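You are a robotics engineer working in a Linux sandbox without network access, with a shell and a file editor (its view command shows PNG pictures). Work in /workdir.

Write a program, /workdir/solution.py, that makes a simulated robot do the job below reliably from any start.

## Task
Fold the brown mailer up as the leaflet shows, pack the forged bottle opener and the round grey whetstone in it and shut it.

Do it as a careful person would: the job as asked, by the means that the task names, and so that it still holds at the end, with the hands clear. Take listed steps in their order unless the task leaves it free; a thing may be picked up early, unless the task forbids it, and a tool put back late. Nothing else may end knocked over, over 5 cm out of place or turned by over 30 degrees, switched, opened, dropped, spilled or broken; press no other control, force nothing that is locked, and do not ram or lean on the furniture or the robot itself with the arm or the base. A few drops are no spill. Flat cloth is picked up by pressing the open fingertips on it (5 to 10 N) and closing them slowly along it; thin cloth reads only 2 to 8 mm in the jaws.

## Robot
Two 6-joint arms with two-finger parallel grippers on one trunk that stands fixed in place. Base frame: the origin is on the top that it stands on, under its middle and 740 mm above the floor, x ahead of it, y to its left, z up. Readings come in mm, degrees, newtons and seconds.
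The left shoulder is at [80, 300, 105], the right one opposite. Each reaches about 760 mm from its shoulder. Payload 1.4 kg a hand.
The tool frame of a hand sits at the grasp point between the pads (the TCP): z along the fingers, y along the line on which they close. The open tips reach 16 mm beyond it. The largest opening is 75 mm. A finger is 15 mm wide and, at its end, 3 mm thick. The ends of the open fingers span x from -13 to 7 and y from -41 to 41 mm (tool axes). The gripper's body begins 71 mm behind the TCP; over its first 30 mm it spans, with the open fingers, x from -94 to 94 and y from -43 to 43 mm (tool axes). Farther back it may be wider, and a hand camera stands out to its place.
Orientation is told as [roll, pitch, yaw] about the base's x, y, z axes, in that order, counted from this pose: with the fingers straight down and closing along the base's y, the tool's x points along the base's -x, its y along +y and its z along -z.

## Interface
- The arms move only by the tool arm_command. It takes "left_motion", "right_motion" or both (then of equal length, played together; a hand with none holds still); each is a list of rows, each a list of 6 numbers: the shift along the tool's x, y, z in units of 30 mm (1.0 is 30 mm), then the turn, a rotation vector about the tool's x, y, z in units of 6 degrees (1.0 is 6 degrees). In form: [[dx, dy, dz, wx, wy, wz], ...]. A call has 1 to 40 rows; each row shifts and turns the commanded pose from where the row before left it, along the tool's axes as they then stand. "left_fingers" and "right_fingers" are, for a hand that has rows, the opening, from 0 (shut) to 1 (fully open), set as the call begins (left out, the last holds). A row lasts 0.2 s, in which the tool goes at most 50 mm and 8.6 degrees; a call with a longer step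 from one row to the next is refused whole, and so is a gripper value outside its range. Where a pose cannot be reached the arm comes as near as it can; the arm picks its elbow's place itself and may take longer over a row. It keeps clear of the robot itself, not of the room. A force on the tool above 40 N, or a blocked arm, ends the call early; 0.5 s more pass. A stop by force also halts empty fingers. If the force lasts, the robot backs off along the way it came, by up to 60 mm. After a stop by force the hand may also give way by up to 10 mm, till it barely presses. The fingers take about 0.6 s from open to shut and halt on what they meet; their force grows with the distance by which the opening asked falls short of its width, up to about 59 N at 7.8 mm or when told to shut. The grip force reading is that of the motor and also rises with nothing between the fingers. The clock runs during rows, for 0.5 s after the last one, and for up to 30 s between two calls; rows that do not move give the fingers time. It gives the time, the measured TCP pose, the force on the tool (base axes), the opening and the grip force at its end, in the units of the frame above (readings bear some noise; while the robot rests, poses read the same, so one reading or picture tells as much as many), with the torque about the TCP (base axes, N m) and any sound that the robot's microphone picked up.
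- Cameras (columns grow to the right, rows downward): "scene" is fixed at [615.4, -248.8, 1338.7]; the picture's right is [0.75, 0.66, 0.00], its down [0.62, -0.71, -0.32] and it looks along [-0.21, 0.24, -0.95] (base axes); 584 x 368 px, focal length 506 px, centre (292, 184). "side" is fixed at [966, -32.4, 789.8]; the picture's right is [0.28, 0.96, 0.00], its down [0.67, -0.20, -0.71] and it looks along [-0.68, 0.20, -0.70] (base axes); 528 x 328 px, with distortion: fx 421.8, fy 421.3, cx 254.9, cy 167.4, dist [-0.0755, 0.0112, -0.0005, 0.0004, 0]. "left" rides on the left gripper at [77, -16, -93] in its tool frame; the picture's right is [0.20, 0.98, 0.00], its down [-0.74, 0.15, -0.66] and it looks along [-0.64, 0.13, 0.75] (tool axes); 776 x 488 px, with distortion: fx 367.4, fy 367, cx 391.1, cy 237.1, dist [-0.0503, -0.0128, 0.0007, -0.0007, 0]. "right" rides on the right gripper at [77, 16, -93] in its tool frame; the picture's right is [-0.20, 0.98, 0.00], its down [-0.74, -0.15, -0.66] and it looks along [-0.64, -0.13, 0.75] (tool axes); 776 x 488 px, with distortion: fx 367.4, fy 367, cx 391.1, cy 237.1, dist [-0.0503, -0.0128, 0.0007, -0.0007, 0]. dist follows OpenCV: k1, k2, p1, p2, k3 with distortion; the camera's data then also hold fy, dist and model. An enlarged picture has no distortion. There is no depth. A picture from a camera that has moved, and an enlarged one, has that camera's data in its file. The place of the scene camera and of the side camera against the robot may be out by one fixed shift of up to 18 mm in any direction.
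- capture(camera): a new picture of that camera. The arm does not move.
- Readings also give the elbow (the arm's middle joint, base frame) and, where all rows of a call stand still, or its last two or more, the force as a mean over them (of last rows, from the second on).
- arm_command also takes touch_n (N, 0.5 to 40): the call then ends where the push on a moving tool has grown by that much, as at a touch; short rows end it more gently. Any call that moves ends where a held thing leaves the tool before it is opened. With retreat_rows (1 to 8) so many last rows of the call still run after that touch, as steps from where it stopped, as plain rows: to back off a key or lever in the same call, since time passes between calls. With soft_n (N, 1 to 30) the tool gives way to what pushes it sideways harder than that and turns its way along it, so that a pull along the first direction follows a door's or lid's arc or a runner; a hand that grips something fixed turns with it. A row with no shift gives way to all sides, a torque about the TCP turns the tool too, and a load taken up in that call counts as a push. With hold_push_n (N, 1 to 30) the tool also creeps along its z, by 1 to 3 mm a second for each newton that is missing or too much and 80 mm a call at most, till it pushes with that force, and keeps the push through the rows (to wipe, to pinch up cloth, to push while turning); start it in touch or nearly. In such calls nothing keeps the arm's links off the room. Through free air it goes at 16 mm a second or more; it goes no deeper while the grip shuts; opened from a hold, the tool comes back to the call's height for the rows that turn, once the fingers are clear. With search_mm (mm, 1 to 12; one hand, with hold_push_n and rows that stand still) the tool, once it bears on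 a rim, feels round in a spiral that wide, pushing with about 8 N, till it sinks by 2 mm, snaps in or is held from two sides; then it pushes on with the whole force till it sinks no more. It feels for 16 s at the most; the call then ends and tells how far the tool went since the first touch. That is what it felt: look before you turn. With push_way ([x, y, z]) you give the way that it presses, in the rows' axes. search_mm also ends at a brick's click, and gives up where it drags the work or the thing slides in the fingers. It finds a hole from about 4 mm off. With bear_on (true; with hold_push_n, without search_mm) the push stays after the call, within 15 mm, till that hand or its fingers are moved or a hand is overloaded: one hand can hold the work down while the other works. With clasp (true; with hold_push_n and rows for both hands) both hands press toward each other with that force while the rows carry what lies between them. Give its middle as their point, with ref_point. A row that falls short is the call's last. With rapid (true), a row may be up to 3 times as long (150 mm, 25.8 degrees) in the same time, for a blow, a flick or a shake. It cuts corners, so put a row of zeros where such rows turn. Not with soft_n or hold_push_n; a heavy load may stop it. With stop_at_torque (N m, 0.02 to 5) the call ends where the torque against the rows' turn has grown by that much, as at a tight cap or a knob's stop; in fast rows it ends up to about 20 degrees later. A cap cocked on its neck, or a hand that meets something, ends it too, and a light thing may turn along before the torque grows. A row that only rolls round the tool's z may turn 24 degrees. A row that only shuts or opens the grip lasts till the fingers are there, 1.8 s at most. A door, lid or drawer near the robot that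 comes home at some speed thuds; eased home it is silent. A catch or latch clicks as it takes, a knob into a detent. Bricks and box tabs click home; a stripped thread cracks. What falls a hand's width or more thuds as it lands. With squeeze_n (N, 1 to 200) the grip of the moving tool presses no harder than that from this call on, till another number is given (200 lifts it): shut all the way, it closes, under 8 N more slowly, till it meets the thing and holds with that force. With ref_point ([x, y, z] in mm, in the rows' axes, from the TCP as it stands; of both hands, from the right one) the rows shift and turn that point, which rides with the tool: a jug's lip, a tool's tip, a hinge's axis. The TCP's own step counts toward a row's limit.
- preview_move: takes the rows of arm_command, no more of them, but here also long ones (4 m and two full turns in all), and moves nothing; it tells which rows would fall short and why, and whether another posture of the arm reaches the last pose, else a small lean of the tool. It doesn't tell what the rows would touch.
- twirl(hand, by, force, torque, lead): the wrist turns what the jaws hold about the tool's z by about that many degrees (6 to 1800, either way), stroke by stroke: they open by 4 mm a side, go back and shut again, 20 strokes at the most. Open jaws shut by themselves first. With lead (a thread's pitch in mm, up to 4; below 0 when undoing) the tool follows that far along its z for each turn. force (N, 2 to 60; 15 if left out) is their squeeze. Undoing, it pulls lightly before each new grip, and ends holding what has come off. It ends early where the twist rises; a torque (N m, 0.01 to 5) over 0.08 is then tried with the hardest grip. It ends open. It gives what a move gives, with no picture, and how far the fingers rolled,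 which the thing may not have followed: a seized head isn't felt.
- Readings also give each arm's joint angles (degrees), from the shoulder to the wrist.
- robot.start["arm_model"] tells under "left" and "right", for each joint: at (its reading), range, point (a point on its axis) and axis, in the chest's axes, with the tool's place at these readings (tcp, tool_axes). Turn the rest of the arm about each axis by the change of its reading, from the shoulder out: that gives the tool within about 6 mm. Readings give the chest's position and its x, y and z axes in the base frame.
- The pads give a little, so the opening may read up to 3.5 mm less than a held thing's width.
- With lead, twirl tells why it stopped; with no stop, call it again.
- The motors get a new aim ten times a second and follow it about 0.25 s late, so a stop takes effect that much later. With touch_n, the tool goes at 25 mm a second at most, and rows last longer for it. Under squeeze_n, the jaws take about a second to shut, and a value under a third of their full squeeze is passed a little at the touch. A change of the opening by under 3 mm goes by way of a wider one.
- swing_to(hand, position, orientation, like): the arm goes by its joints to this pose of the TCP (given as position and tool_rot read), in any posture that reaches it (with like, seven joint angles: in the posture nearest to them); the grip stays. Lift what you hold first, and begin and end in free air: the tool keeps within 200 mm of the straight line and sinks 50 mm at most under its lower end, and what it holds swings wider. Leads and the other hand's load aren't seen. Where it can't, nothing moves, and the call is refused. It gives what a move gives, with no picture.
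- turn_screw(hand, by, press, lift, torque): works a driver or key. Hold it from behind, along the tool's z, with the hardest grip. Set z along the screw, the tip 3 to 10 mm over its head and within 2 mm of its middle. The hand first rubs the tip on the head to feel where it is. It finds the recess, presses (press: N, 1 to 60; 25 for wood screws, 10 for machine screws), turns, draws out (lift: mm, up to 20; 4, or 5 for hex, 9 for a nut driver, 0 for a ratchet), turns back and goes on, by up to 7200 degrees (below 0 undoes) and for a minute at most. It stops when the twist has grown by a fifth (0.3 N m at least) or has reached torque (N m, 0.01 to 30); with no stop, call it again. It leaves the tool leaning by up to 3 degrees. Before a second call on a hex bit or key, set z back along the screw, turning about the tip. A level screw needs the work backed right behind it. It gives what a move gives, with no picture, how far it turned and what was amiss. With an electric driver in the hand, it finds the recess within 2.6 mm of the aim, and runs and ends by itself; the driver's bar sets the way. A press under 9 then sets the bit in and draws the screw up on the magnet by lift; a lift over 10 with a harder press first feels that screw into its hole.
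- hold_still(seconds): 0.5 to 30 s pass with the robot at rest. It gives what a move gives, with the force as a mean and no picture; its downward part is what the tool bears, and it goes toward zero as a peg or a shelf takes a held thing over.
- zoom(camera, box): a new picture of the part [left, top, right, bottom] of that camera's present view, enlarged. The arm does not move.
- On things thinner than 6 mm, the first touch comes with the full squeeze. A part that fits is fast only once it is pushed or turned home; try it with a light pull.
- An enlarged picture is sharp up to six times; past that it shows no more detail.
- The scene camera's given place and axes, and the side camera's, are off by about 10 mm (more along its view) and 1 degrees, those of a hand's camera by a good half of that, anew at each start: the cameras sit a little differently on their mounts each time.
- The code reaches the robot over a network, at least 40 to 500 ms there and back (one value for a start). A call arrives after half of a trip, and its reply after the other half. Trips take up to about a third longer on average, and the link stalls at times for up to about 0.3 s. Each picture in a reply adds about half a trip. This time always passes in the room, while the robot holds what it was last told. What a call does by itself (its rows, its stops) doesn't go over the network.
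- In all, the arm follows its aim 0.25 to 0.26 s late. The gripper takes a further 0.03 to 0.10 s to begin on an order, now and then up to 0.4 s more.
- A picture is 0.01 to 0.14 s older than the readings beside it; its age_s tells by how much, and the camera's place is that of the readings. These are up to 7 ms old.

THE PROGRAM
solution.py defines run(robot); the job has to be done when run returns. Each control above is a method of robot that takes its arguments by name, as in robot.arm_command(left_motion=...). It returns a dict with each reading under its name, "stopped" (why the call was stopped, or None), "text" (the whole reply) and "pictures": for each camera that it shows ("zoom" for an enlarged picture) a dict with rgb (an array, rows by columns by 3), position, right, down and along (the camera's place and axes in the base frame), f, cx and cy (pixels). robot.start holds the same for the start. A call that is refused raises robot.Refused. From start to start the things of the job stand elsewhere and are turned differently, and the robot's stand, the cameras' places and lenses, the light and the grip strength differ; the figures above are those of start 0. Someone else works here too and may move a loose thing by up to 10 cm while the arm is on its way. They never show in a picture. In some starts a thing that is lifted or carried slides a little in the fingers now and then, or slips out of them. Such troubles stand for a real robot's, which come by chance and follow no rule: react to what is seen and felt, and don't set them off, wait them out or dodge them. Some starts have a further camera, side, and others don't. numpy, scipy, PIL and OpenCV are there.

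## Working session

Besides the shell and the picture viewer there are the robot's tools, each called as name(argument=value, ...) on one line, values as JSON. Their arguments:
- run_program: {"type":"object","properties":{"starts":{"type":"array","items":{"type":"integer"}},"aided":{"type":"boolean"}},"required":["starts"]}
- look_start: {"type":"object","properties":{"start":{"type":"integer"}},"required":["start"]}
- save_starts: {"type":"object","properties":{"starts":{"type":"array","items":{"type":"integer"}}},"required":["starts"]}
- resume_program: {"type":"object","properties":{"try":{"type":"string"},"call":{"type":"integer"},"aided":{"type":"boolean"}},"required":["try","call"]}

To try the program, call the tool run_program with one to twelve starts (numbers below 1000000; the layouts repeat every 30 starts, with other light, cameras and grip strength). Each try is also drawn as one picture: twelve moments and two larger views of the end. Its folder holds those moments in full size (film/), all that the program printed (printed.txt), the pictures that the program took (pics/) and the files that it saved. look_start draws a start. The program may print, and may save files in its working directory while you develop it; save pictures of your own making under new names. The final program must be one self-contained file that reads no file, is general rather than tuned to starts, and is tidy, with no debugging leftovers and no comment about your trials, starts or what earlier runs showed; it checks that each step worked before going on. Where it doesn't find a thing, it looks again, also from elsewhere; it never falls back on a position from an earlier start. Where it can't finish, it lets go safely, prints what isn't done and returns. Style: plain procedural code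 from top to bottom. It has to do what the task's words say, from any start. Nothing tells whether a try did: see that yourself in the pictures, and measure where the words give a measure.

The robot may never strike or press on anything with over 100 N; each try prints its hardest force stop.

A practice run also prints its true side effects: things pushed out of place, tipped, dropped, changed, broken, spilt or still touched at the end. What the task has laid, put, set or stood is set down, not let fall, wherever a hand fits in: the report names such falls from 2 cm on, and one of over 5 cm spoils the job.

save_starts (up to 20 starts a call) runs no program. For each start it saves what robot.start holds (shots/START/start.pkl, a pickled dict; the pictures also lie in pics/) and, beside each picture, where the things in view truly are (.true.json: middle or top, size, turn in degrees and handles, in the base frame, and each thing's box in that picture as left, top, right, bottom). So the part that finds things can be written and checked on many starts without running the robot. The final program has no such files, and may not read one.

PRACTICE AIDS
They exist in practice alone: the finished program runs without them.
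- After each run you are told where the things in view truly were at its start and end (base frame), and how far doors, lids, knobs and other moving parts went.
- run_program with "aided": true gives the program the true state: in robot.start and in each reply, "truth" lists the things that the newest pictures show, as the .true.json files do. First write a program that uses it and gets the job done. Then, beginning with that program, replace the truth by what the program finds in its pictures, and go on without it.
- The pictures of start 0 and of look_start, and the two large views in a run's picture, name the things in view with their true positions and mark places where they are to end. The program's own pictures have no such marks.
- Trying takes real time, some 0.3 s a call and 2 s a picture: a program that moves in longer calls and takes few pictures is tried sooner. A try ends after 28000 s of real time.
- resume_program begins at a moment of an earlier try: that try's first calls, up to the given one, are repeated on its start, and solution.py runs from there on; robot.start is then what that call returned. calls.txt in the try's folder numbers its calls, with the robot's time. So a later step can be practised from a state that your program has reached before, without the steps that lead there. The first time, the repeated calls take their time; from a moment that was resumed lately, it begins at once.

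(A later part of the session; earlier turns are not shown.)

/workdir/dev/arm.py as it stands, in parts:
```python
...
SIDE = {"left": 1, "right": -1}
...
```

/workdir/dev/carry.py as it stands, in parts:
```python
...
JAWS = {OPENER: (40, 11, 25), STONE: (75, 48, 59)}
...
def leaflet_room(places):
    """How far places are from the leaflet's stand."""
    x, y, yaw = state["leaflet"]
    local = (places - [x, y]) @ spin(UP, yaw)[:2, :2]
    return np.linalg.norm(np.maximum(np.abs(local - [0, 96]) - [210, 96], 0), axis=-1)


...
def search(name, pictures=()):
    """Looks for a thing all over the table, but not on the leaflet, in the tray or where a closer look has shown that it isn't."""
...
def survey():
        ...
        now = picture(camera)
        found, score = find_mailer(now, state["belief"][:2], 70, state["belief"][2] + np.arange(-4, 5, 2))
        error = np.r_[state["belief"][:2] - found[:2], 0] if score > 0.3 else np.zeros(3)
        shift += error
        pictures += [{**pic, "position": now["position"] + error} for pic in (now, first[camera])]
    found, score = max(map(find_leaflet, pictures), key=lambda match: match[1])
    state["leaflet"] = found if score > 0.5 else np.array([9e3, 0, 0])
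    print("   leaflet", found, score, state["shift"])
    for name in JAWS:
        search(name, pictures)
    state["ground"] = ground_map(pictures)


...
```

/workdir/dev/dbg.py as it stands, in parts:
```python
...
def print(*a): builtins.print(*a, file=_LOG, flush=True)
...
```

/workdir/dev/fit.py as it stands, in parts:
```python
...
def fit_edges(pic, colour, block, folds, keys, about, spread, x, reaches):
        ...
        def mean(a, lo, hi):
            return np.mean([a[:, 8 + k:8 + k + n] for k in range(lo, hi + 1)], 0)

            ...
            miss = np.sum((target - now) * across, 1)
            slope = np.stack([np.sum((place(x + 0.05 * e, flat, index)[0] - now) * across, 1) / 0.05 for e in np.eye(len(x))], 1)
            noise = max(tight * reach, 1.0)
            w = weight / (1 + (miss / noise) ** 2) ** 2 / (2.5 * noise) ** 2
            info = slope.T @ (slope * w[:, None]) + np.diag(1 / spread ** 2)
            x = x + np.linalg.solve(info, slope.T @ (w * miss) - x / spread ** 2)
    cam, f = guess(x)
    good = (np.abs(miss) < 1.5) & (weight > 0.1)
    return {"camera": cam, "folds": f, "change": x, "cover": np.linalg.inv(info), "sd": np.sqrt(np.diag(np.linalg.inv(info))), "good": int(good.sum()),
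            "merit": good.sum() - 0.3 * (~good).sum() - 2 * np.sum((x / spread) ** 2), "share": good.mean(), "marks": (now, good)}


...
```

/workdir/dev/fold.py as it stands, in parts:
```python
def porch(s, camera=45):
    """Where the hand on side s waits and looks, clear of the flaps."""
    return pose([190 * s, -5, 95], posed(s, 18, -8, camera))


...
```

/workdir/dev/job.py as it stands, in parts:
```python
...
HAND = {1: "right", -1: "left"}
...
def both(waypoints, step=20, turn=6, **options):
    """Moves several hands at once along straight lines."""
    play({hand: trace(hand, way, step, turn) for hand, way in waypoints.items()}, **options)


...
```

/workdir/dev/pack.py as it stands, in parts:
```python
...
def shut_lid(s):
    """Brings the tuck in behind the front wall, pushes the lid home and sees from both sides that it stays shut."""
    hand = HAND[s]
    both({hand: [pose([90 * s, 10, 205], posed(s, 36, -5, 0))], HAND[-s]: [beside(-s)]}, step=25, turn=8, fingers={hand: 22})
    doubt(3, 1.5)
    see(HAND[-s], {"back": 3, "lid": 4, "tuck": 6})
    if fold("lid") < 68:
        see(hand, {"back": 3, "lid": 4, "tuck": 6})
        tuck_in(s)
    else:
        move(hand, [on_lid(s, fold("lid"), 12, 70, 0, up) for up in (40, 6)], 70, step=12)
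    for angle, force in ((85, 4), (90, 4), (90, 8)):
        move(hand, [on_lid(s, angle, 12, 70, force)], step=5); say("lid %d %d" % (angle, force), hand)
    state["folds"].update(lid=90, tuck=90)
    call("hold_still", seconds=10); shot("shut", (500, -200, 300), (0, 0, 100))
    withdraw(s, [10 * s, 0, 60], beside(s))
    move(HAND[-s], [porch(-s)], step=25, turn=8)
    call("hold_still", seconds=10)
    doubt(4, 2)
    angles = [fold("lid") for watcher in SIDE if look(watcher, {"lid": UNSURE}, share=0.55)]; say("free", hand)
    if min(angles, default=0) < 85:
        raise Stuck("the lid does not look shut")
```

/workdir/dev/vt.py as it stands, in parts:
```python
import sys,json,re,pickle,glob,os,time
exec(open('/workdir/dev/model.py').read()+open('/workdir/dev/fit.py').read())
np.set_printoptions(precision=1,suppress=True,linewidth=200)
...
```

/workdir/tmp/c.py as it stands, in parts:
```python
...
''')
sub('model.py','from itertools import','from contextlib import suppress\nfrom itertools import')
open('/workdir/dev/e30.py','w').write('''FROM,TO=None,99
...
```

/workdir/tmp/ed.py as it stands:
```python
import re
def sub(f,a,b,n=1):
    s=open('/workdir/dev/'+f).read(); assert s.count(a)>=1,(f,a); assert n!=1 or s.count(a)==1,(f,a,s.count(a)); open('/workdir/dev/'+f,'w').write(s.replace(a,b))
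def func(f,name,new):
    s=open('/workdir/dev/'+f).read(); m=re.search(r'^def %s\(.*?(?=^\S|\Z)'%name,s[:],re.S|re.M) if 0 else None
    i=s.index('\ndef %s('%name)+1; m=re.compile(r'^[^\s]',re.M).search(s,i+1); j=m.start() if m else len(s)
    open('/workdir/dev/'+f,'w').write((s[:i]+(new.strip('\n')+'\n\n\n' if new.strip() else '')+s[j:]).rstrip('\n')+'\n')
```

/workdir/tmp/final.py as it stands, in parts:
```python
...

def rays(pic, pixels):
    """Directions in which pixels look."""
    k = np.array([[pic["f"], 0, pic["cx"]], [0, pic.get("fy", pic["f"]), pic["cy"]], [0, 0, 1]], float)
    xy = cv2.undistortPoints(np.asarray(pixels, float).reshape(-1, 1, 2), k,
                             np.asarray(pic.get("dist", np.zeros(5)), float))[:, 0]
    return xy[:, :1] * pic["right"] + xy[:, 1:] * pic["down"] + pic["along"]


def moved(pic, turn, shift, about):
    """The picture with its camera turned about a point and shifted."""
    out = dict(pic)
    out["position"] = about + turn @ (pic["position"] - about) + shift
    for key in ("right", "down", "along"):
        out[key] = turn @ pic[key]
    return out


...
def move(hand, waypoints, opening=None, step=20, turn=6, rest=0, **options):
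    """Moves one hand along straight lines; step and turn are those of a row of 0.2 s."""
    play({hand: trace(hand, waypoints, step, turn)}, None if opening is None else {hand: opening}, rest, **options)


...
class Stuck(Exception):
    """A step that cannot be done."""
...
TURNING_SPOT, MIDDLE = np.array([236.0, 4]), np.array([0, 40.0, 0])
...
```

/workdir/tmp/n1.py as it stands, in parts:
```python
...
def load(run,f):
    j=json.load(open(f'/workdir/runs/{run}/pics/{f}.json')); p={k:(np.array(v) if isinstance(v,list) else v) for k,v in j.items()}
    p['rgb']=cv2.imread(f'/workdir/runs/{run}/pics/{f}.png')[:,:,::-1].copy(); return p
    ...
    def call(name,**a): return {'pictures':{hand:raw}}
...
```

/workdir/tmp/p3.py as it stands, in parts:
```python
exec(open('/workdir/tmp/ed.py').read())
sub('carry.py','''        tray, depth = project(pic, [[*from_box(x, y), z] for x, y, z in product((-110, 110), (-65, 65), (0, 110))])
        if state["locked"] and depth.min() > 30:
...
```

View /workdir/tmp/v.png

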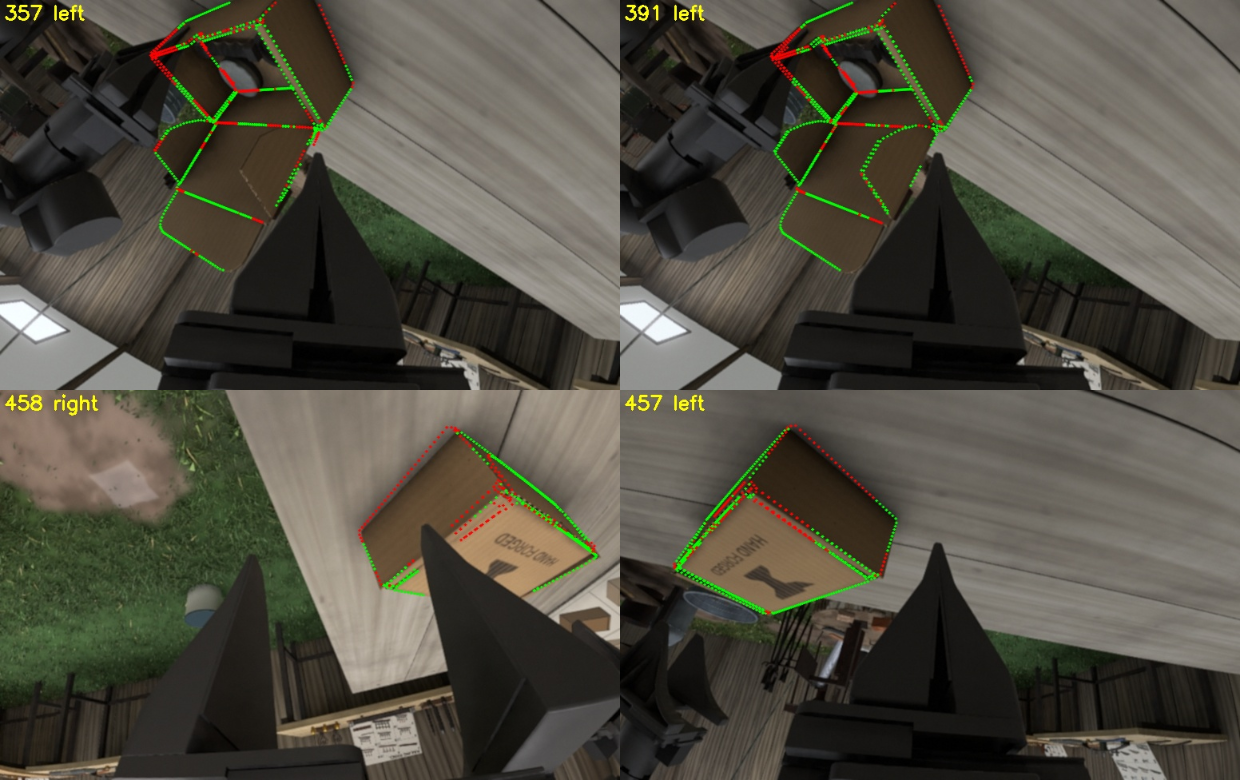

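```bash
cd /workdir; cat > tmp/p4.py <<'EOF'
exec(open('/workdir/tmp/ed.py').read())
sub('fit.py','''    return {"camera": cam, "folds": f, "change": x, "cover": np.linalg.inv(info), "sd": np.sqrt(np.diag(np.linalg.inv(info))), "good": int(good.sum()),
            "merit": good.sum() - 0.3 * (~good).sum() - 2 * np.sum((x / spread) ** 2), "share": good.mean(), "marks": (now, good)}''',
'''    merit = good.sum() - 0.3 * (~good).sum() - 2 * np.sum((x / spread) ** 2) - 12 * np.sum(np.abs(x[6:]) > 25)
    return {"camera": cam, "folds": f, "change": x, "cover": np.linalg.inv(info), "sd": np.sqrt(np.diag(np.linalg.inv(info))), "good": int(good.sum()),
            "merit": merit, "share": good.mean(), "marks": (now, good)}''')
sub('pack.py','''    move(HAND[-s], [porch(-s)], step=25, turn=8)
    call("hold_still", seconds=10)''','''    both({HAND[-s]: [porch(-s)], hand: []}, step=25, turn=8, fingers=dict.fromkeys(SIDE, 0))
    call("hold_still", seconds=10)''')
sub('pack.py','''    if min(angles, default=0) < 85:''','''    if not angles or np.mean(angles) < 85:''')
EOF
python3 tmp/p4.py; cat dev/tidy.py; grep -n "def both" -A3 dev/job.py
```

```text
"""tidy.py [OUT]: assembles the final program, without the development statements"""
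import ast,sys,re,collections
s=''.join(open(f'/workdir/dev/{p}.py').read() for p in ('head','model','fit','arm','see','find','job','fold','carry','pack','main'))
def dev(n):
    if not(isinstance(n,ast.Expr) and isinstance(n.value,ast.Call) and isinstance(n.value.func,ast.Name)): return False
    f=n.value.func.id
    return f in('say','shot','mark','fine') or f=='print' and isinstance(n.value.args[0],ast.Constant) and n.value.args[0].value.startswith('  ')
L=s.split('\n')
for n in sorted((n for n in ast.walk(ast.parse(s)) if dev(n)),key=lambda n:(-n.lineno,-n.col_offset)):
    assert n.lineno==n.end_lineno
    l=L[n.lineno-1]; a,b=l[:n.col_offset],l[n.end_col_offset:]
    if a.endswith('; '): l=a[:-2]+b
    elif b.startswith('; '): l=a+b[2:]
    else: assert not(a+b).strip(); l=None
    L[n.lineno-1]=l
s='\n'.join(l for l in L if l is not None)
s=re.sub(r', "marks": \(now, good\)','',s); s=re.sub(r' "sd": np.sqrt\(np.diag\(np.linalg.inv\(info\)\)\),','',s)
exec(open('/workdir/dev/wrap.py').read())
t=ast.dump(ast.parse(s)); s=wrap(s); assert ast.dump(ast.parse(s))==t
open(sys.argv[1] if sys.argv[1:] else '/workdir/solution.py','w').write(s)
T=ast.parse(s); used=collections.Counter(n.id for n in ast.walk(T) if isinstance(n,ast.Name) and isinstance(n.ctx,ast.Load))
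top=[n.name for n in T.body if isinstance(n,(ast.FunctionDef,ast.ClassDef))]+[m.id for n in T.body if isinstance(n,ast.Assign) for t in n.targets for m in ast.walk(t) if isinstance(m,ast.Name)]
print('unused top:',[n for n in top if not used[n] and n!='run'],'twice:',[n for n,c in collections.Counter(top).items() if c>1])
import builtins,symtable
known=set(top)|set(dir(builtins))|{(a.asname or a.name) for n in T.body if isinstance(n,(ast.Import,ast.ImportFrom)) for a in n.names}|{m.id for n in T.body if isinstance(n,ast.For) for m in ast.walk(n) if isinstance(m,ast.Name) and isinstance(m.ctx,ast.Store)}
def walk(t):
    for y in t.get_symbols():
        if y.is_global() and y.get_name() not in known: print('undefined',t.get_name(),y.get_name())
    for c in t.get_children(): walk(c)
walk(symtable.symtable(s,'x','exec'))
for f in ast.walk(T):
    if isinstance(f,ast.FunctionDef):
        ld={n.id for n in ast.walk(f) if isinstance(n,ast.Name) and isinstance(n.ctx,ast.Load)}
        st={n.id for n in ast.walk(f) if isinstance(n,ast.Name) and isinstance(n.ctx,ast.Store)}|{a.arg for a in f.args.args}
        if st-ld-{'_'}: print('unused in',f.name,st-ld-{'_'})
print(len(s.split('\n')),'lines; longest',max(map(len,s.split('\n'))),'; semicolons',[i+1 for i,l in enumerate(s.split('\n')) if re.search(r'\); \w',l) and '"""' not in l and '#' not in l])
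44:def both(waypoints, step=20, turn=6, **options):
45-    """Moves several hands at once along straight lines."""
46-    play({hand: trace(hand, way, step, turn) for hand, way in waypoints.items()}, **options)
47-
```

```bash
cd /workdir; ls shots/6 shots/25 | head -30; python3 -c "
import cv2,numpy as np,glob
a=[cv2.imread(f) for n in (6,25) for f in sorted(glob.glob('shots/%d/pics/*scene.png'%n)+glob.glob('shots/%d/pics/*side.png'%n))]
print(len(a))
a=[cv2.resize(x,(700,440)) for x in a]
while len(a)<4: a.append(a[0]*0)
cv2.imwrite('tmp/v.png',np.vstack([np.hstack(a[:2]),np.hstack(a[2:4])]))"; cat shots/6/pics/000_scene.true.json | python3 -c "
import json,sys
for t in json.load(sys.stdin):
    if 'mailer ' not in t['name']: print(t)"; cat shots/25/pics/000_scene.true.json | python3 -c "
import json,sys
for t in json.load(sys.stdin):
    if 'mailer ' not in t['name']: print(t)"
```

```text
shots/25:
pics
start.pkl

shots/6:
pics
start.pkl
4Traceback (most recent call last):
  File "<string>", line 4, in <module>
    if 'mailer ' not in t['name']: print(t)
                        ~^^^^^^^^
TypeError: string indices must be integers, not 'str'
Traceback (most recent call last):
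  File "<string>", line 4, in <module>
    if 'mailer ' not in t['name']: print(t)
                        ~^^^^^^^^
TypeError: string indices must be integers, not 'str'
```

View /workdir/tmp/v.png

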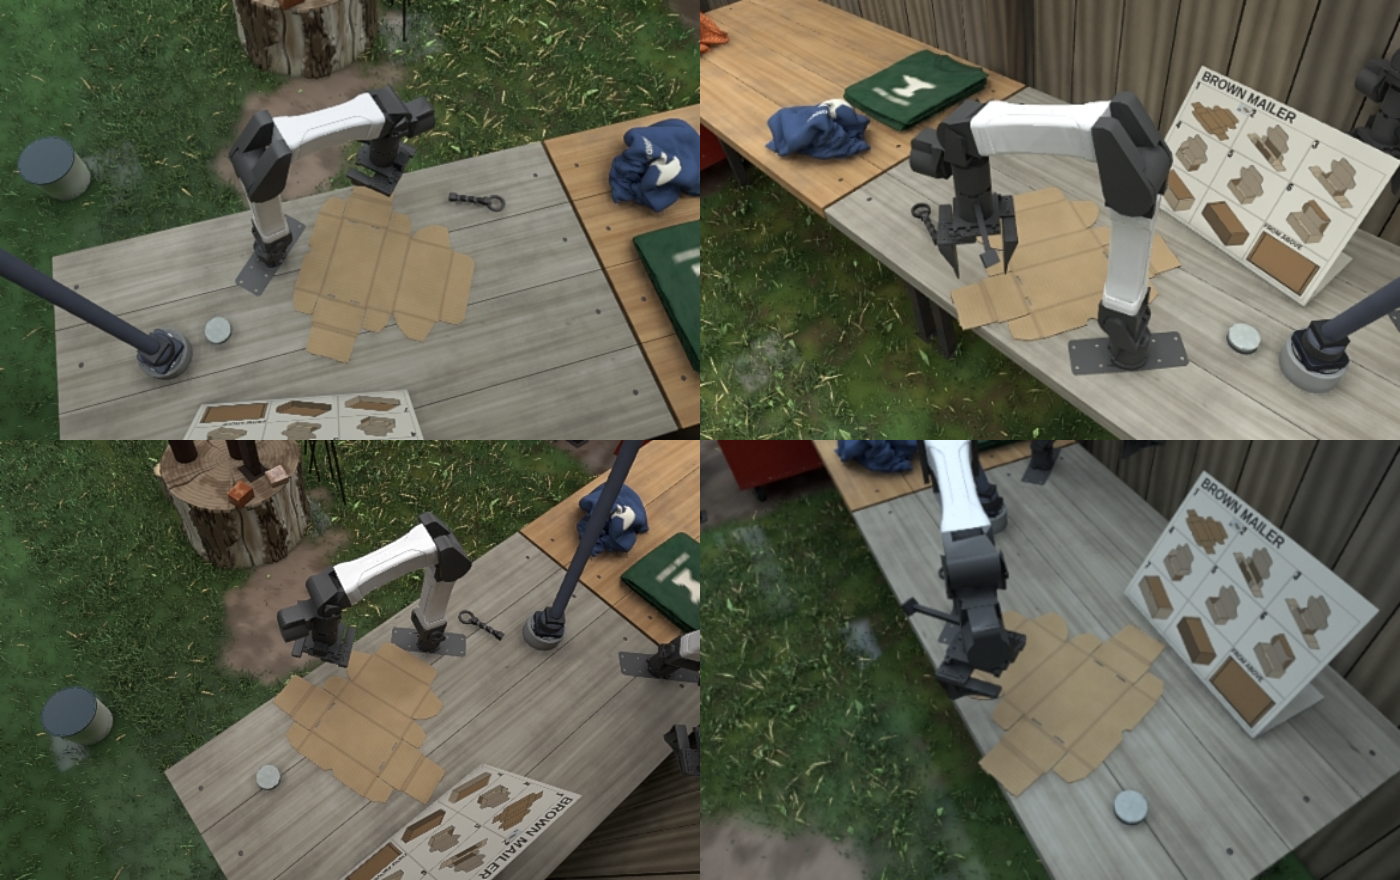

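```bash
cd /workdir; cat > tmp/p5.py <<'EOF'
exec(open('/workdir/tmp/ed.py').read())
sub('carry.py','''    for name in JAWS:
        search(name, pictures)
''','''    if leaflet_room(TURNING_SPOT) < 200:
        raise Stuck("the leaflet stands where the mailer has to be folded")
    for name in JAWS:
        search(name, pictures)
''')
sub('model.py',open('/workdir/dev/model.py').read().split('def rays')[1].split('def moved')[0].join(['def rays','']),'')
EOF
python3 tmp/p5.py; python3 dev/tidy.py tmp/final.py; python3 dev/build.py e30; python3 -c "import ast;ast.parse(open('solution.py').read())"; mkdir -p bak/070; cp dev/*.py bak/070
```

```text
unused top: [] twice: []
undefined top sy
undefined top a
unused in survey {'shift'}
2156 lines; longest 139 ; semicolons []
```

run_program(starts=[69,97,120,121,123,125,128,130,132,133,136,138], aided=true)

```text
start 69: the program ran to its end; ended at 855 s after 460 calls; force stops 0; side effects: none; picture: runs/070_start69/film.png
truly, at the start (base frame, mm): brown mailer middle [398.0, 142.0, 2.0], turned 10.0 degrees; forged bottle opener middle [176.0, -64.0, 9.0], turned 61.0 degrees; brown mailer inside top [398.0, 145.0, 3.0], turned 10.0 degrees; round grey whetstone middle [644.0, 386.0, 9.0], turned -168.0 degrees; leaflet middle [274.0, 505.0, 133.0], turned 41.0 degrees; brown mailer tuck flap middle [359.0, 377.0, 2.0], turned to -0.0 degrees (shut 90.0, open 0.0); brown mailer left lid wing middle [264.0, 284.0, 2.0], turned to 0.0 degrees (shut 90.0, open 0.0); brown mailer lid middle [371.0, 302.0, 2.0], turned to -0.0 degrees (shut 90.0, open 0.0); brown mailer left front ear middle [295.0, 42.0, 2.0], turned to -0.0 degrees (shut 90.0, open 0.0); brown mailer front wall middle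 [412.0, 61.0, 2.0], turned to -0.0 degrees (shut 90.0, open 0.0); brown mailer left back ear middle [269.0, 201.0, 2.0], turned to 0.0 degrees (shut 90.0, open 0.0); brown mailer right front ear middle [528.0, 82.0, 2.0], turned to -0.0 degrees (shut 90.0, open 0.0); brown mailer back wall middle [385.0, 223.0, 2.0], turned to -0.0 degrees (shut 90.0, open 0.0); brown mailer right lid wing middle [478.0, 320.0, 2.0], turned to 0.0 degrees (shut 90.0, open 0.0)
truly, at the end (base frame, mm): brown mailer middle [268.0, 2.0, 2.0], turned -92.0 degrees; brown mailer left wall top middle [270.0, 98.0, 60.0], turned to 92.5 degrees (shut 90.0, open 0.0); brown mailer right wall top middle [265.0, -93.0, 61.0], turned to 90.8 degrees (shut 90.0, open 0.0); brown mailer left outer wall middle [270.0, 101.0, 31.0], turned to 89.5 degrees (shut 90.0, open 0.0); brown mailer right outer wall middle [265.0, -96.0, 31.0], turned to 89.5 degrees (shut 90.0, open 0.0); brown mailer left inner wall middle [270.0, 94.0, 31.0], turned to 86.8 degrees (shut 90.0, open 0.0); brown mailer left lid wing middle [271.0, 89.0, 37.0], turned to 90.4 degrees (shut 90.0, open 0.0); brown mailer right front ear middle [235.0, -92.0, 30.0], turned to 89.4 degrees (shut 90.0, open 0.0); brown mailer right inner wall middle [265.0, -89.0, 31.0], turned to 88.5 degrees (shut 90.0, open 0.0); brown mailer right lid wing middle [266.0, -84.0, 37.0], turned to 90.6 degrees (shut 90.0, open 0.0); brown mailer lid middle [268.0, 2.0, 58.0], turned to 91.3 degrees (shut 90.0, open 0.0); brown mailer tuck flap middle [218.0, 4.0, 30.0], turned to 88.3 degrees (shut 90.0, open 0.0); brown mailer front wall middle [215.0, 4.0, 31.0], turned to 89.0 degrees (shut 90.0, open 0.0); brown mailer back wall middle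 [319.0, 1.0, 31.0], turned to 91.3 degrees (shut 90.0, open 0.0); leaflet middle [277.0, 510.0, 133.0], turned 41.0 degrees
truly, parts that move: brown mailer tuck flap turns from 90 (shut) to 0 (open) degrees: -0 at the start, -6.4 to 130.2 on the way, 88.3 at the end; brown mailer left lid wing turns from 90 (shut) to 0 (open) degrees: 0 at the start, -1.5 to 152.6 on the way, 90.4 at the end; brown mailer lid turns from 90 (shut) to 0 (open) degrees: -0 at the start, -3.9 to 91.3 on the way, 91.3 at the end; brown mailer left front ear turns from 90 (shut) to 0 (open) degrees: -0 at the start, -3.9 to 143.1 on the way, 89.4 at the end; brown mailer front wall turns from 90 (shut) to 0 (open) degrees: -0 at the start, -1.1 to 136.6 on the way, 89 at the end; brown mailer left back ear turns from 90 (shut) to 0 (open) degrees: 0 at the start, -0.1 to 147.1 on the way, 89.5 at the end; brown mailer right front ear turns from 90 (shut) to 0 (open) degrees: -0 at the start, -3.9 to 144.7 on the way, 89.4 at the end; brown mailer back wall turns from 90 (shut) to 0 (open) degrees: -0 at the start, -0.1 to 137.9 on the way, 91.3 at the end

start 97: the program ran to its end; ended at 901 s after 573 calls; force stops 1, the hardest at 40 N; side effects: none; picture: runs/070_start97/film.png
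truly, at the start (base frame, mm): brown mailer middle [328.0, 0.0, 2.0], turned 33.0 degrees; forged bottle opener middle [111.0, -176.0, 9.0], turned -59.0 degrees; brown mailer inside top [326.0, 3.0, 3.0], turned 33.0 degrees; round grey whetstone middle [532.0, 331.0, 9.0], turned -74.0 degrees; leaflet middle [280.0, 506.0, 133.0], turned 28.0 degrees; brown mailer left front ear middle [273.0, -132.0, 2.0], turned to -0.0 degrees (shut 90.0, open 0.0); brown mailer front wall middle [372.0, -69.0, 2.0], turned to -0.0 degrees (shut 90.0, open 0.0); brown mailer left outer wall middle [220.0, -70.0, 2.0], turned to -0.0 degrees (shut 90.0, open 0.0); brown mailer left wall top middle [193.0, -88.0, 2.0], turned to 0.0 degrees (shut 90.0, open 0.0); brown mailer left inner wall middle [166.0, -105.0, 2.0], turned to 0.0 degrees (shut 90.0, open 0.0); brown mailer right front ear middle [471.0, -4.0, 2.0], turned to -0.0 degrees (shut 90.0, open 0.0); brown mailer left back ear middle [185.0, 3.0, 2.0], turned to 0.0 degrees (shut 90.0, open 0.0); brown mailer right outer wall middle [435.0, 69.0, 2.0], turned to -0.0 degrees (shut 90.0, open 0.0); brown mailer back wall middle [283.0, 69.0, 2.0], turned to -0.0 degrees (shut 90.0, open 0.0); brown mailer right wall top middle [463.0, 87.0, 2.0], turned to 0.0 degrees (shut 90.0, open 0.0); brown mailer right inner wall middle [490.0, 105.0, 2.0], turned to 0.0 degrees (shut 90.0, open 0.0)
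truly, at the end (base frame, mm): brown mailer middle [246.0, 1.0, 2.0], turned -92.0 degrees; forged bottle opener middle [228.0, -22.0, 12.0], turned -77.0 degrees; brown mailer inside top [250.0, 1.0, 3.0], turned -92.0 degrees; round grey whetstone middle [254.0, 33.0, 12.0], turned -82.0 degrees; brown mailer left wall top middle [250.0, 96.0, 60.0], turned to 93.0 degrees (shut 90.0, open 0.0); brown mailer right wall top middle [242.0, -94.0, 60.0], turned to 93.5 degrees (shut 90.0, open 0.0); brown mailer left outer wall middle [250.0, 100.0, 31.0], turned to 89.5 degrees (shut 90.0, open 0.0); brown mailer left lid wing middle [249.0, 88.0, 40.0], turned to 90.8 degrees (shut 90.0, open 0.0); brown mailer left front ear middle [220.0, 97.0, 30.0], turned to 89.4 degrees (shut 90.0, open 0.0); brown mailer right outer wall middle [242.0, -97.0, 31.0], turned to 89.5 degrees (shut 90.0, open 0.0); brown mailer left inner wall middle [249.0, 93.0, 31.0], turned to 86.3 degrees (shut 90.0, open 0.0); brown mailer left back ear middle [278.0, 95.0, 29.0], turned to 89.5 degrees (shut 90.0, open 0.0); brown mailer right inner wall middle [242.0, -90.0, 31.0], turned to 85.8 degrees (shut 90.0, open 0.0); brown mailer right lid wing middle [242.0, -84.0, 39.0], turned to 94.0 degrees (shut 90.0, open 0.0); brown mailer right front ear middle [212.0, -93.0, 30.0], turned to 89.4 degrees (shut 90.0, open 0.0); brown mailer right back ear middle [271.0, -95.0, 29.0], turned to 89.5 degrees (shut 90.0, open 0.0)
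truly, parts that move: brown mailer left front ear turns from 90 (shut) to 0 (open) degrees: -0 at the start, -4.7 to 149.1 on the way, 89.4 at the end; brown mailer front wall turns from 90 (shut) to 0 (open) degrees: -0 at the start, -2.5 to 137 on the way, 89.1 at the end; brown mailer left outer wall turns from 90 (shut) to 0 (open) degrees: -0 at the start, -0.1 to 90.4 on the way, 89.5 at the end; brown mailer left wall top turns from 90 (shut) to 0 (open) degrees: 0 at the start, 0 to 99.1 on the way, 93 at the end; brown mailer left inner wall turns from 90 (shut) to 0 (open) degrees: 0 at the start, -0.1 to 119.8 on the way, 86.3 at the end; brown mailer right front ear turns from 90 (shut) to 0 (open) degrees: -0 at the start, -4.7 to 145.5 on the way, 89.4 at the end; brown mailer left back ear turns from 90 (shut) to 0 (open) degrees: 0 at the start, -0.1 to 137.3 on the way, 89.5 at the end; brown mailer right outer wall turns from 90 (shut) to 0 (open) degrees: -0 at the start, -2.6 to 90.4 on the way, 89.5 at the end

start 120: the program ran to its end; ended at 834 s after 442 calls; force stops 0; side effects: none; picture: runs/070_start120/film.png
truly, at the start (base frame, mm): brown mailer middle [356.0, 37.0, 2.0], turned 20.0 degrees; forged bottle opener middle [63.0, -116.0, 9.0], turned -3.0 degrees; brown mailer inside top [355.0, 40.0, 3.0], turned 20.0 degrees; round grey whetstone middle [494.0, 295.0, 9.0], turned 43.0 degrees; brown mailer right lid wing middle [402.0, 227.0, 2.0], turned to 0.0 degrees (shut 90.0, open 0.0); brown mailer tuck flap middle [274.0, 261.0, 2.0], turned to -0.0 degrees (shut 90.0, open 0.0); brown mailer lid middle [300.0, 189.0, 2.0], turned to -0.0 degrees (shut 90.0, open 0.0); brown mailer right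 back ear middle [439.0, 153.0, 2.0], turned to 0.0 degrees (shut 90.0, open 0.0); brown mailer back wall middle [328.0, 114.0, 2.0], turned to -0.0 degrees (shut 90.0, open 0.0); leaflet middle [288.0, 508.0, 133.0], turned 28.0 degrees; brown mailer right outer wall middle [476.0, 81.0, 2.0], turned to -0.0 degrees (shut 90.0, open 0.0); brown mailer right wall top middle [507.0, 92.0, 2.0], turned to 0.0 degrees (shut 90.0, open 0.0); brown mailer right inner wall middle [538.0, 103.0, 2.0], turned to 0.0 degrees (shut 90.0, open 0.0); brown mailer left lid wing middle [198.0, 152.0, 2.0], turned to 0.0 degrees (shut 90.0, open 0.0); brown mailer left front ear middle [274.0, -80.0, 2.0], turned to -0.0 degrees (shut 90.0, open 0.0); brown mailer front wall middle [385.0, -40.0, 2.0], turned to -0.0 degrees (shut 90.0, open 0.0)
truly, at the end (base frame, mm): brown mailer middle [238.0, 1.0, 2.0], turned -95.0 degrees; forged bottle opener middle [221.0, -22.0, 12.0], turned -82.0 degrees; brown mailer inside top [242.0, 0.0, 3.0], turned -95.0 degrees; round grey whetstone middle [250.0, 34.0, 12.0], turned 40.0 degrees; brown mailer left wall top middle [247.0, 96.0, 60.0], turned to 92.5 degrees (shut 90.0, open 0.0); brown mailer right wall top middle [229.0, -94.0, 60.0], turned to 92.9 degrees (shut 90.0, open 0.0); brown mailer left outer wall middle [247.0, 99.0, 31.0], turned to 89.5 degrees (shut 90.0, open 0.0); brown mailer right outer wall middle [228.0, -97.0, 31.0], turned to 89.5 degrees (shut 90.0, open 0.0); brown mailer left lid wing middle [245.0, 87.0, 41.0], turned to 92.2 degrees (shut 90.0, open 0.0); brown mailer left front ear middle [217.0, 98.0, 30.0], turned to 89.4 degrees (shut 90.0, open 0.0); brown mailer right lid wing middle [228.0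, -85.0, 41.0], turned to 92.8 degrees (shut 90.0, open 0.0); brown mailer left inner wall middle [246.0, 92.0, 31.0], turned to 86.8 degrees (shut 90.0, open 0.0); brown mailer right back ear middle [257.0, -97.0, 29.0], turned to 89.5 degrees (shut 90.0, open 0.0); brown mailer right inner wall middle [229.0, -90.0, 31.0], turned to 86.4 degrees (shut 90.0, open 0.0); brown mailer left back ear middle [275.0, 93.0, 29.0], turned to 89.5 degrees (shut 90.0, open 0.0); brown mailer right front ear middle [199.0, -91.0, 30.0], turned to 89.4 degrees (shut 90.0, open 0.0)
truly, parts that move: brown mailer right lid wing turns from 90 (shut) to 0 (open) degrees: 0 at the start, -1.5 to 157.4 on the way, 92.8 at the end; brown mailer tuck flap turns from 90 (shut) to 0 (open) degrees: -0 at the start, -7.7 to 132.3 on the way, 91.2 at the end; brown mailer lid turns from 90 (shut) to 0 (open) degrees: -0 at the start, -4.4 to 88.4 on the way, 88.4 at the end; brown mailer right back ear turns from 90 (shut) to 0 (open) degrees: 0 at the start, -1 to 141.1 on the way, 89.5 at the end; brown mailer back wall turns from 90 (shut) to 0 (open) degrees: -0 at the start, -0.1 to 138.1 on the way, 91.3 at the end; brown mailer right outer wall turns from 90 (shut) to 0 (open) degrees: -0 at the start, -2.6 to 90.4 on the way, 89.5 at the end; brown mailer right wall top turns from 90 (shut) to 0 (open) degrees: 0 at the start, 0 to 94.8 on the way, 92.9 at the end; brown mailer right inner wall turns from 90 (shut) to 0 (open) degrees: 0 at the start, 0 to 115.3 on the way, 86.4 at the end

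start 121: the program ran to its end; ended at 856 s after 463 calls; force stops 1, the hardest at 40 N; side effects: none; picture: runs/070_start121/film.png
truly, at the start (base frame, mm): brown mailer middle [319.0, 193.0, 2.0], turned 92.0 degrees; forged bottle opener middle [277.0, -117.0, 9.0], turned -133.0 degrees; brown mailer inside top [315.0, 193.0, 3.0], turned 92.0 degrees; round grey whetstone middle [605.0, 325.0, 9.0], turned 26.0 degrees; leaflet middle [268.0, 575.0, 133.0], turned 36.0 degrees; brown mailer right inner wall middle [310.0, 386.0, 2.0], turned to 0.0 degrees (shut 90.0, open 0.0); brown mailer left inner wall middle [327.0, 0.0, 2.0], turned to 0.0 degrees (shut 90.0, open 0.0); brown mailer right wall top middle [312.0, 354.0, 2.0], turned to 0.0 degrees (shut 90.0, open 0.0); brown mailer left wall top middle [326.0, 32.0, 2.0], turned to 0.0 degrees (shut 90.0, open 0.0); brown mailer right lid wing middle [151.0, 294.0, 2.0], turned to 0.0 degrees (shut 90.0, open 0.0); brown mailer right back ear middle [233.0, 307.0, 2.0], turned to 0.0 degrees (shut 90.0, open 0.0); brown mailer right outer wall middle [313.0, 321.0, 2.0], turned to -0.0 degrees (shut 90.0, open 0.0); brown mailer left outer wall middle [324.0, 65.0, 2.0], turned to -0.0 degrees (shut 90.0, open 0.0); brown mailer left front ear middle [404.0, 79.0, 2.0], turned to -0.0 degrees (shut 90.0, open 0.0); brown mailer left back ear middle [243.0, 72.0, 2.0], turned to 0.0 degrees (shut 90.0, open 0.0); brown mailer right front ear middle [394.0, 314.0, 2.0], turned to -0.0 degrees (shut 90.0, open 0.0)
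truly, at the end (base frame, mm): brown mailer middle [263.0, 2.0, 2.0], turned -91.0 degrees; forged bottle opener middle [248.0, -21.0, 12.0], turned -79.0 degrees; brown mailer inside top [267.0, 2.0, 3.0], turned -91.0 degrees; round grey whetstone middle [275.0, 36.0, 12.0], turned 24.0 degrees; brown mailer left wall top middle [265.0, 97.0, 60.0], turned to 93.1 degrees (shut 90.0, open 0.0); brown mailer right wall top middle [261.0, -93.0, 60.0], turned to 92.5 degrees (shut 90.0, open 0.0); brown mailer left outer wall middle [265.0, 101.0, 31.0], turned to 89.5 degrees (shut 90.0, open 0.0); brown mailer right outer wall middle [261.0, -96.0, 31.0], turned to 89.5 degrees (shut 90.0, open 0.0); brown mailer left front ear middle [235.0, 98.0, 30.0], turned to 89.4 degrees (shut 90.0, open 0.0); brown mailer left lid wing middle [265.0, 89.0, 39.0], turned to 91.7 degrees (shut 90.0, open 0.0); brown mailer left inner wall middle [265.0, 94.0, 31.0], turned to 86.2 degrees (shut 90.0, open 0.0); brown mailer right front ear middle [231.0, -92.0, 30.0], turned to 89.4 degrees (shut 90.0, open 0.0); brown mailer left back ear middle [294.0, 97.0, 29.0], turned to 89.5 degrees (shut 90.0, open 0.0); brown mailer right inner wall middle [261.0, -89.0, 31.0], turned to 86.8 degrees (shut 90.0, open 0.0); brown mailer right lid wing middle [261.0, -82.0, 39.0], turned to 97.4 degrees (shut 90.0, open 0.0); brown mailer right back ear middle [290.0, -93.0, 29.0], turned to 89.5 degrees (shut 90.0, open 0.0)
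truly, parts that move: brown mailer right inner wall turns from 90 (shut) to 0 (open) degrees: 0 at the start, 0 to 119.7 on the way, 86.8 at the end; brown mailer left inner wall turns from 90 (shut) to 0 (open) degrees: 0 at the start, 0 to 118.9 on the way, 86.2 at the end; brown mailer right wall top turns from 90 (shut) to 0 (open) degrees: 0 at the start, 0 to 98.6 on the way, 92.5 at the end; brown mailer left wall top turns from 90 (shut) to 0 (open) degrees: 0 at the start, 0 to 99.4 on the way, 93.1 at the end; brown mailer right lid wing turns from 90 (shut) to 0 (open) degrees: 0 at the start, -1.6 to 163.2 on the way, 97.4 at the end; brown mailer right back ear turns from 90 (shut) to 0 (open) degrees: 0 at the start, -1.2 to 148.5 on the way, 89.5 at the end; brown mailer right outer wall turns from 90 (shut) to 0 (open) degrees: -0 at the start, -2.2 to 90.4 on the way, 89.5 at the end; brown mailer left outer wall turns from 90 (shut) to 0 (open) degrees: -0 at the start, -0.1 to 90.4 on the way, 89.5 at the end

start 123: the program ran to its end; ended at 1001 s after 453 calls; force stops 0; side effects: none; picture: runs/070_start123/film.png
truly, at the start (base frame, mm): brown mailer middle [362.0, 213.0, 2.0], turned 75.0 degrees; forged bottle opener middle [224.0, -74.0, 9.0], turned -151.0 degrees; brown mailer inside top [358.0, 214.0, 3.0], turned 75.0 degrees; round grey whetstone middle [612.0, 291.0, 9.0], turned -126.0 degrees; brown mailer right outer wall middle [396.0, 336.0, 2.0], turned to -0.0 degrees (shut 90.0, open 0.0); brown mailer right front ear middle [471.0, 305.0, 2.0], turned to -0.0 degrees (shut 90.0, open 0.0); brown mailer right wall top middle [404.0, 368.0, 2.0], turned to 0.0 degrees (shut 90.0, open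 0.0); brown mailer right back ear middle [315.0, 348.0, 2.0], turned to 0.0 degrees (shut 90.0, open 0.0); brown mailer right inner wall middle [413.0, 399.0, 2.0], turned to 0.0 degrees (shut 90.0, open 0.0); brown mailer front wall middle [441.0, 191.0, 2.0], turned to -0.0 degrees (shut 90.0, open 0.0); brown mailer back wall middle [282.0, 235.0, 2.0], turned to -0.0 degrees (shut 90.0, open 0.0); brown mailer right lid wing middle [233.0, 361.0, 2.0], turned to 0.0 degrees (shut 90.0, open 0.0); brown mailer lid middle [205.0, 256.0, 2.0], turned to -0.0 degrees (shut 90.0, open 0.0); brown mailer left outer wall middle [328.0, 89.0, 2.0], turned to -0.0 degrees (shut 90.0, open 0.0); brown mailer left front ear middle [408.0, 78.0, 2.0], turned to -0.0 degrees (shut 90.0, open 0.0); brown mailer left back ear middle [253.0, 121.0, 2.0], turned to 0.0 degrees (shut 90.0, open 0.0)
truly, at the end (base frame, mm): brown mailer middle [235.0, -2.0, 2.0], turned -96.0 degrees; forged bottle opener middle [226.0, -26.0, 12.0], turned -82.0 degrees; brown mailer inside top [239.0, -3.0, 3.0], turned -96.0 degrees; round grey whetstone middle [255.0, 36.0, 12.0], turned -131.0 degrees; brown mailer left wall top middle [244.0, 93.0, 60.0], turned to 92.4 degrees (shut 90.0, open 0.0); brown mailer right wall top middle [226.0, -97.0, 61.0], turned to 85.6 degrees (shut 90.0, open 0.0); brown mailer left outer wall middle [244.0, 96.0, 31.0], turned to 89.5 degrees (shut 90.0, open 0.0); brown mailer left lid wing middle [242.0, 84.0, 42.0], turned to 91.4 degrees (shut 90.0, open 0.0); brown mailer left front ear middle [214.0, 95.0, 30.0], turned to 89.4 degrees (shut 90.0, open 0.0); brown mailer left inner wall middle [244.0, 89.0, 31.0], turned to 86.9 degrees (shut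 90.0, open 0.0); brown mailer right outer wall middle [226.0, -100.0, 31.0], turned to 89.5 degrees (shut 90.0, open 0.0); brown mailer left back ear middle [273.0, 90.0, 29.0], turned to 89.5 degrees (shut 90.0, open 0.0); brown mailer right lid wing middle [225.0, -89.0, 42.0], turned to 89.1 degrees (shut 90.0, open 0.0); brown mailer right back ear middle [255.0, -100.0, 29.0], turned to 89.5 degrees (shut 90.0, open 0.0); brown mailer right inner wall middle [226.0, -93.0, 32.0], turned to 93.6 degrees (shut 90.0, open 0.0); brown mailer right front ear middle [196.0, -94.0, 30.0], turned to 89.4 degrees (shut 90.0, open 0.0)
truly, parts that move: brown mailer right outer wall turns from 90 (shut) to 0 (open) degrees: -0 at the start, -2.8 to 90.6 on the way, 89.5 at the end; brown mailer right front ear turns from 90 (shut) to 0 (open) degrees: -0 at the start, -1.4 to 144.5 on the way, 89.4 at the end; brown mailer right wall top turns from 90 (shut) to 0 (open) degrees: 0 at the start, -0.1 to 90.4 on the way, 85.6 at the end; brown mailer right back ear turns from 90 (shut) to 0 (open) degrees: 0 at the start, -1.4 to 139 on the way, 89.5 at the end; brown mailer right inner wall turns from 90 (shut) to 0 (open) degrees: 0 at the start, 0 to 118.7 on the way, 93.6 at the end; brown mailer front wall turns from 90 (shut) to 0 (open) degrees: -0 at the start, -4.9 to 135 on the way, 87.9 at the end; brown mailer back wall turns from 90 (shut) to 0 (open) degrees: -0 at the start, -0.1 to 138.4 on the way, 91.3 at the end; brown mailer right lid wing turns from 90 (shut) to 0 (open) degrees: 0 at the start, 0 to 150.7 on the way, 89.1 at the end

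start 125: the program ran to its end; ended at 924 s after 469 calls; force stops 0; side effects: none; picture: runs/070_start125/film.png
truly, at the start (base frame, mm): brown mailer middle [401.0, 87.0, 2.0], turned 63.0 degrees; forged bottle opener middle [151.0, -169.0, 9.0], turned 68.0 degrees; brown mailer inside top [397.0, 89.0, 3.0], turned 63.0 degrees; round grey whetstone middle [581.0, 455.0, 9.0], turned 81.0 degrees; leaflet middle [358.0, 576.0, 133.0], turned 35.0 degrees; brown mailer left inner wall middle [314.0, -85.0, 2.0], turned to 0.0 degrees (shut 90.0, open 0.0); brown mailer left front ear middle [420.0, -55.0, 2.0], turned to -0.0 degrees (shut 90.0, open 0.0); brown mailer left wall top middle [328.0, -57.0, 2.0], turned to 0.0 degrees (shut 90.0, open 0.0); brown mailer left outer wall middle [343.0, -27.0, 2.0], turned to -0.0 degrees (shut 90.0, open 0.0); brown mailer left back ear middle [276.0, 18.0, 2.0], turned to 0.0 degrees (shut 90.0, open 0.0); brown mailer front wall middle [474.0, 50.0, 2.0], turned to -0.0 degrees (shut 90.0, open 0.0); brown mailer left lid wing middle [207.0, 63.0, 2.0], turned to 0.0 degrees (shut 90.0, open 0.0); brown mailer right lid wing middle [305.0, 257.0, 2.0], turned to 0.0 degrees (shut 90.0, open 0.0); brown mailer back wall middle [328.0, 124.0, 2.0], turned to -0.0 degrees (shut 90.0, open 0.0)
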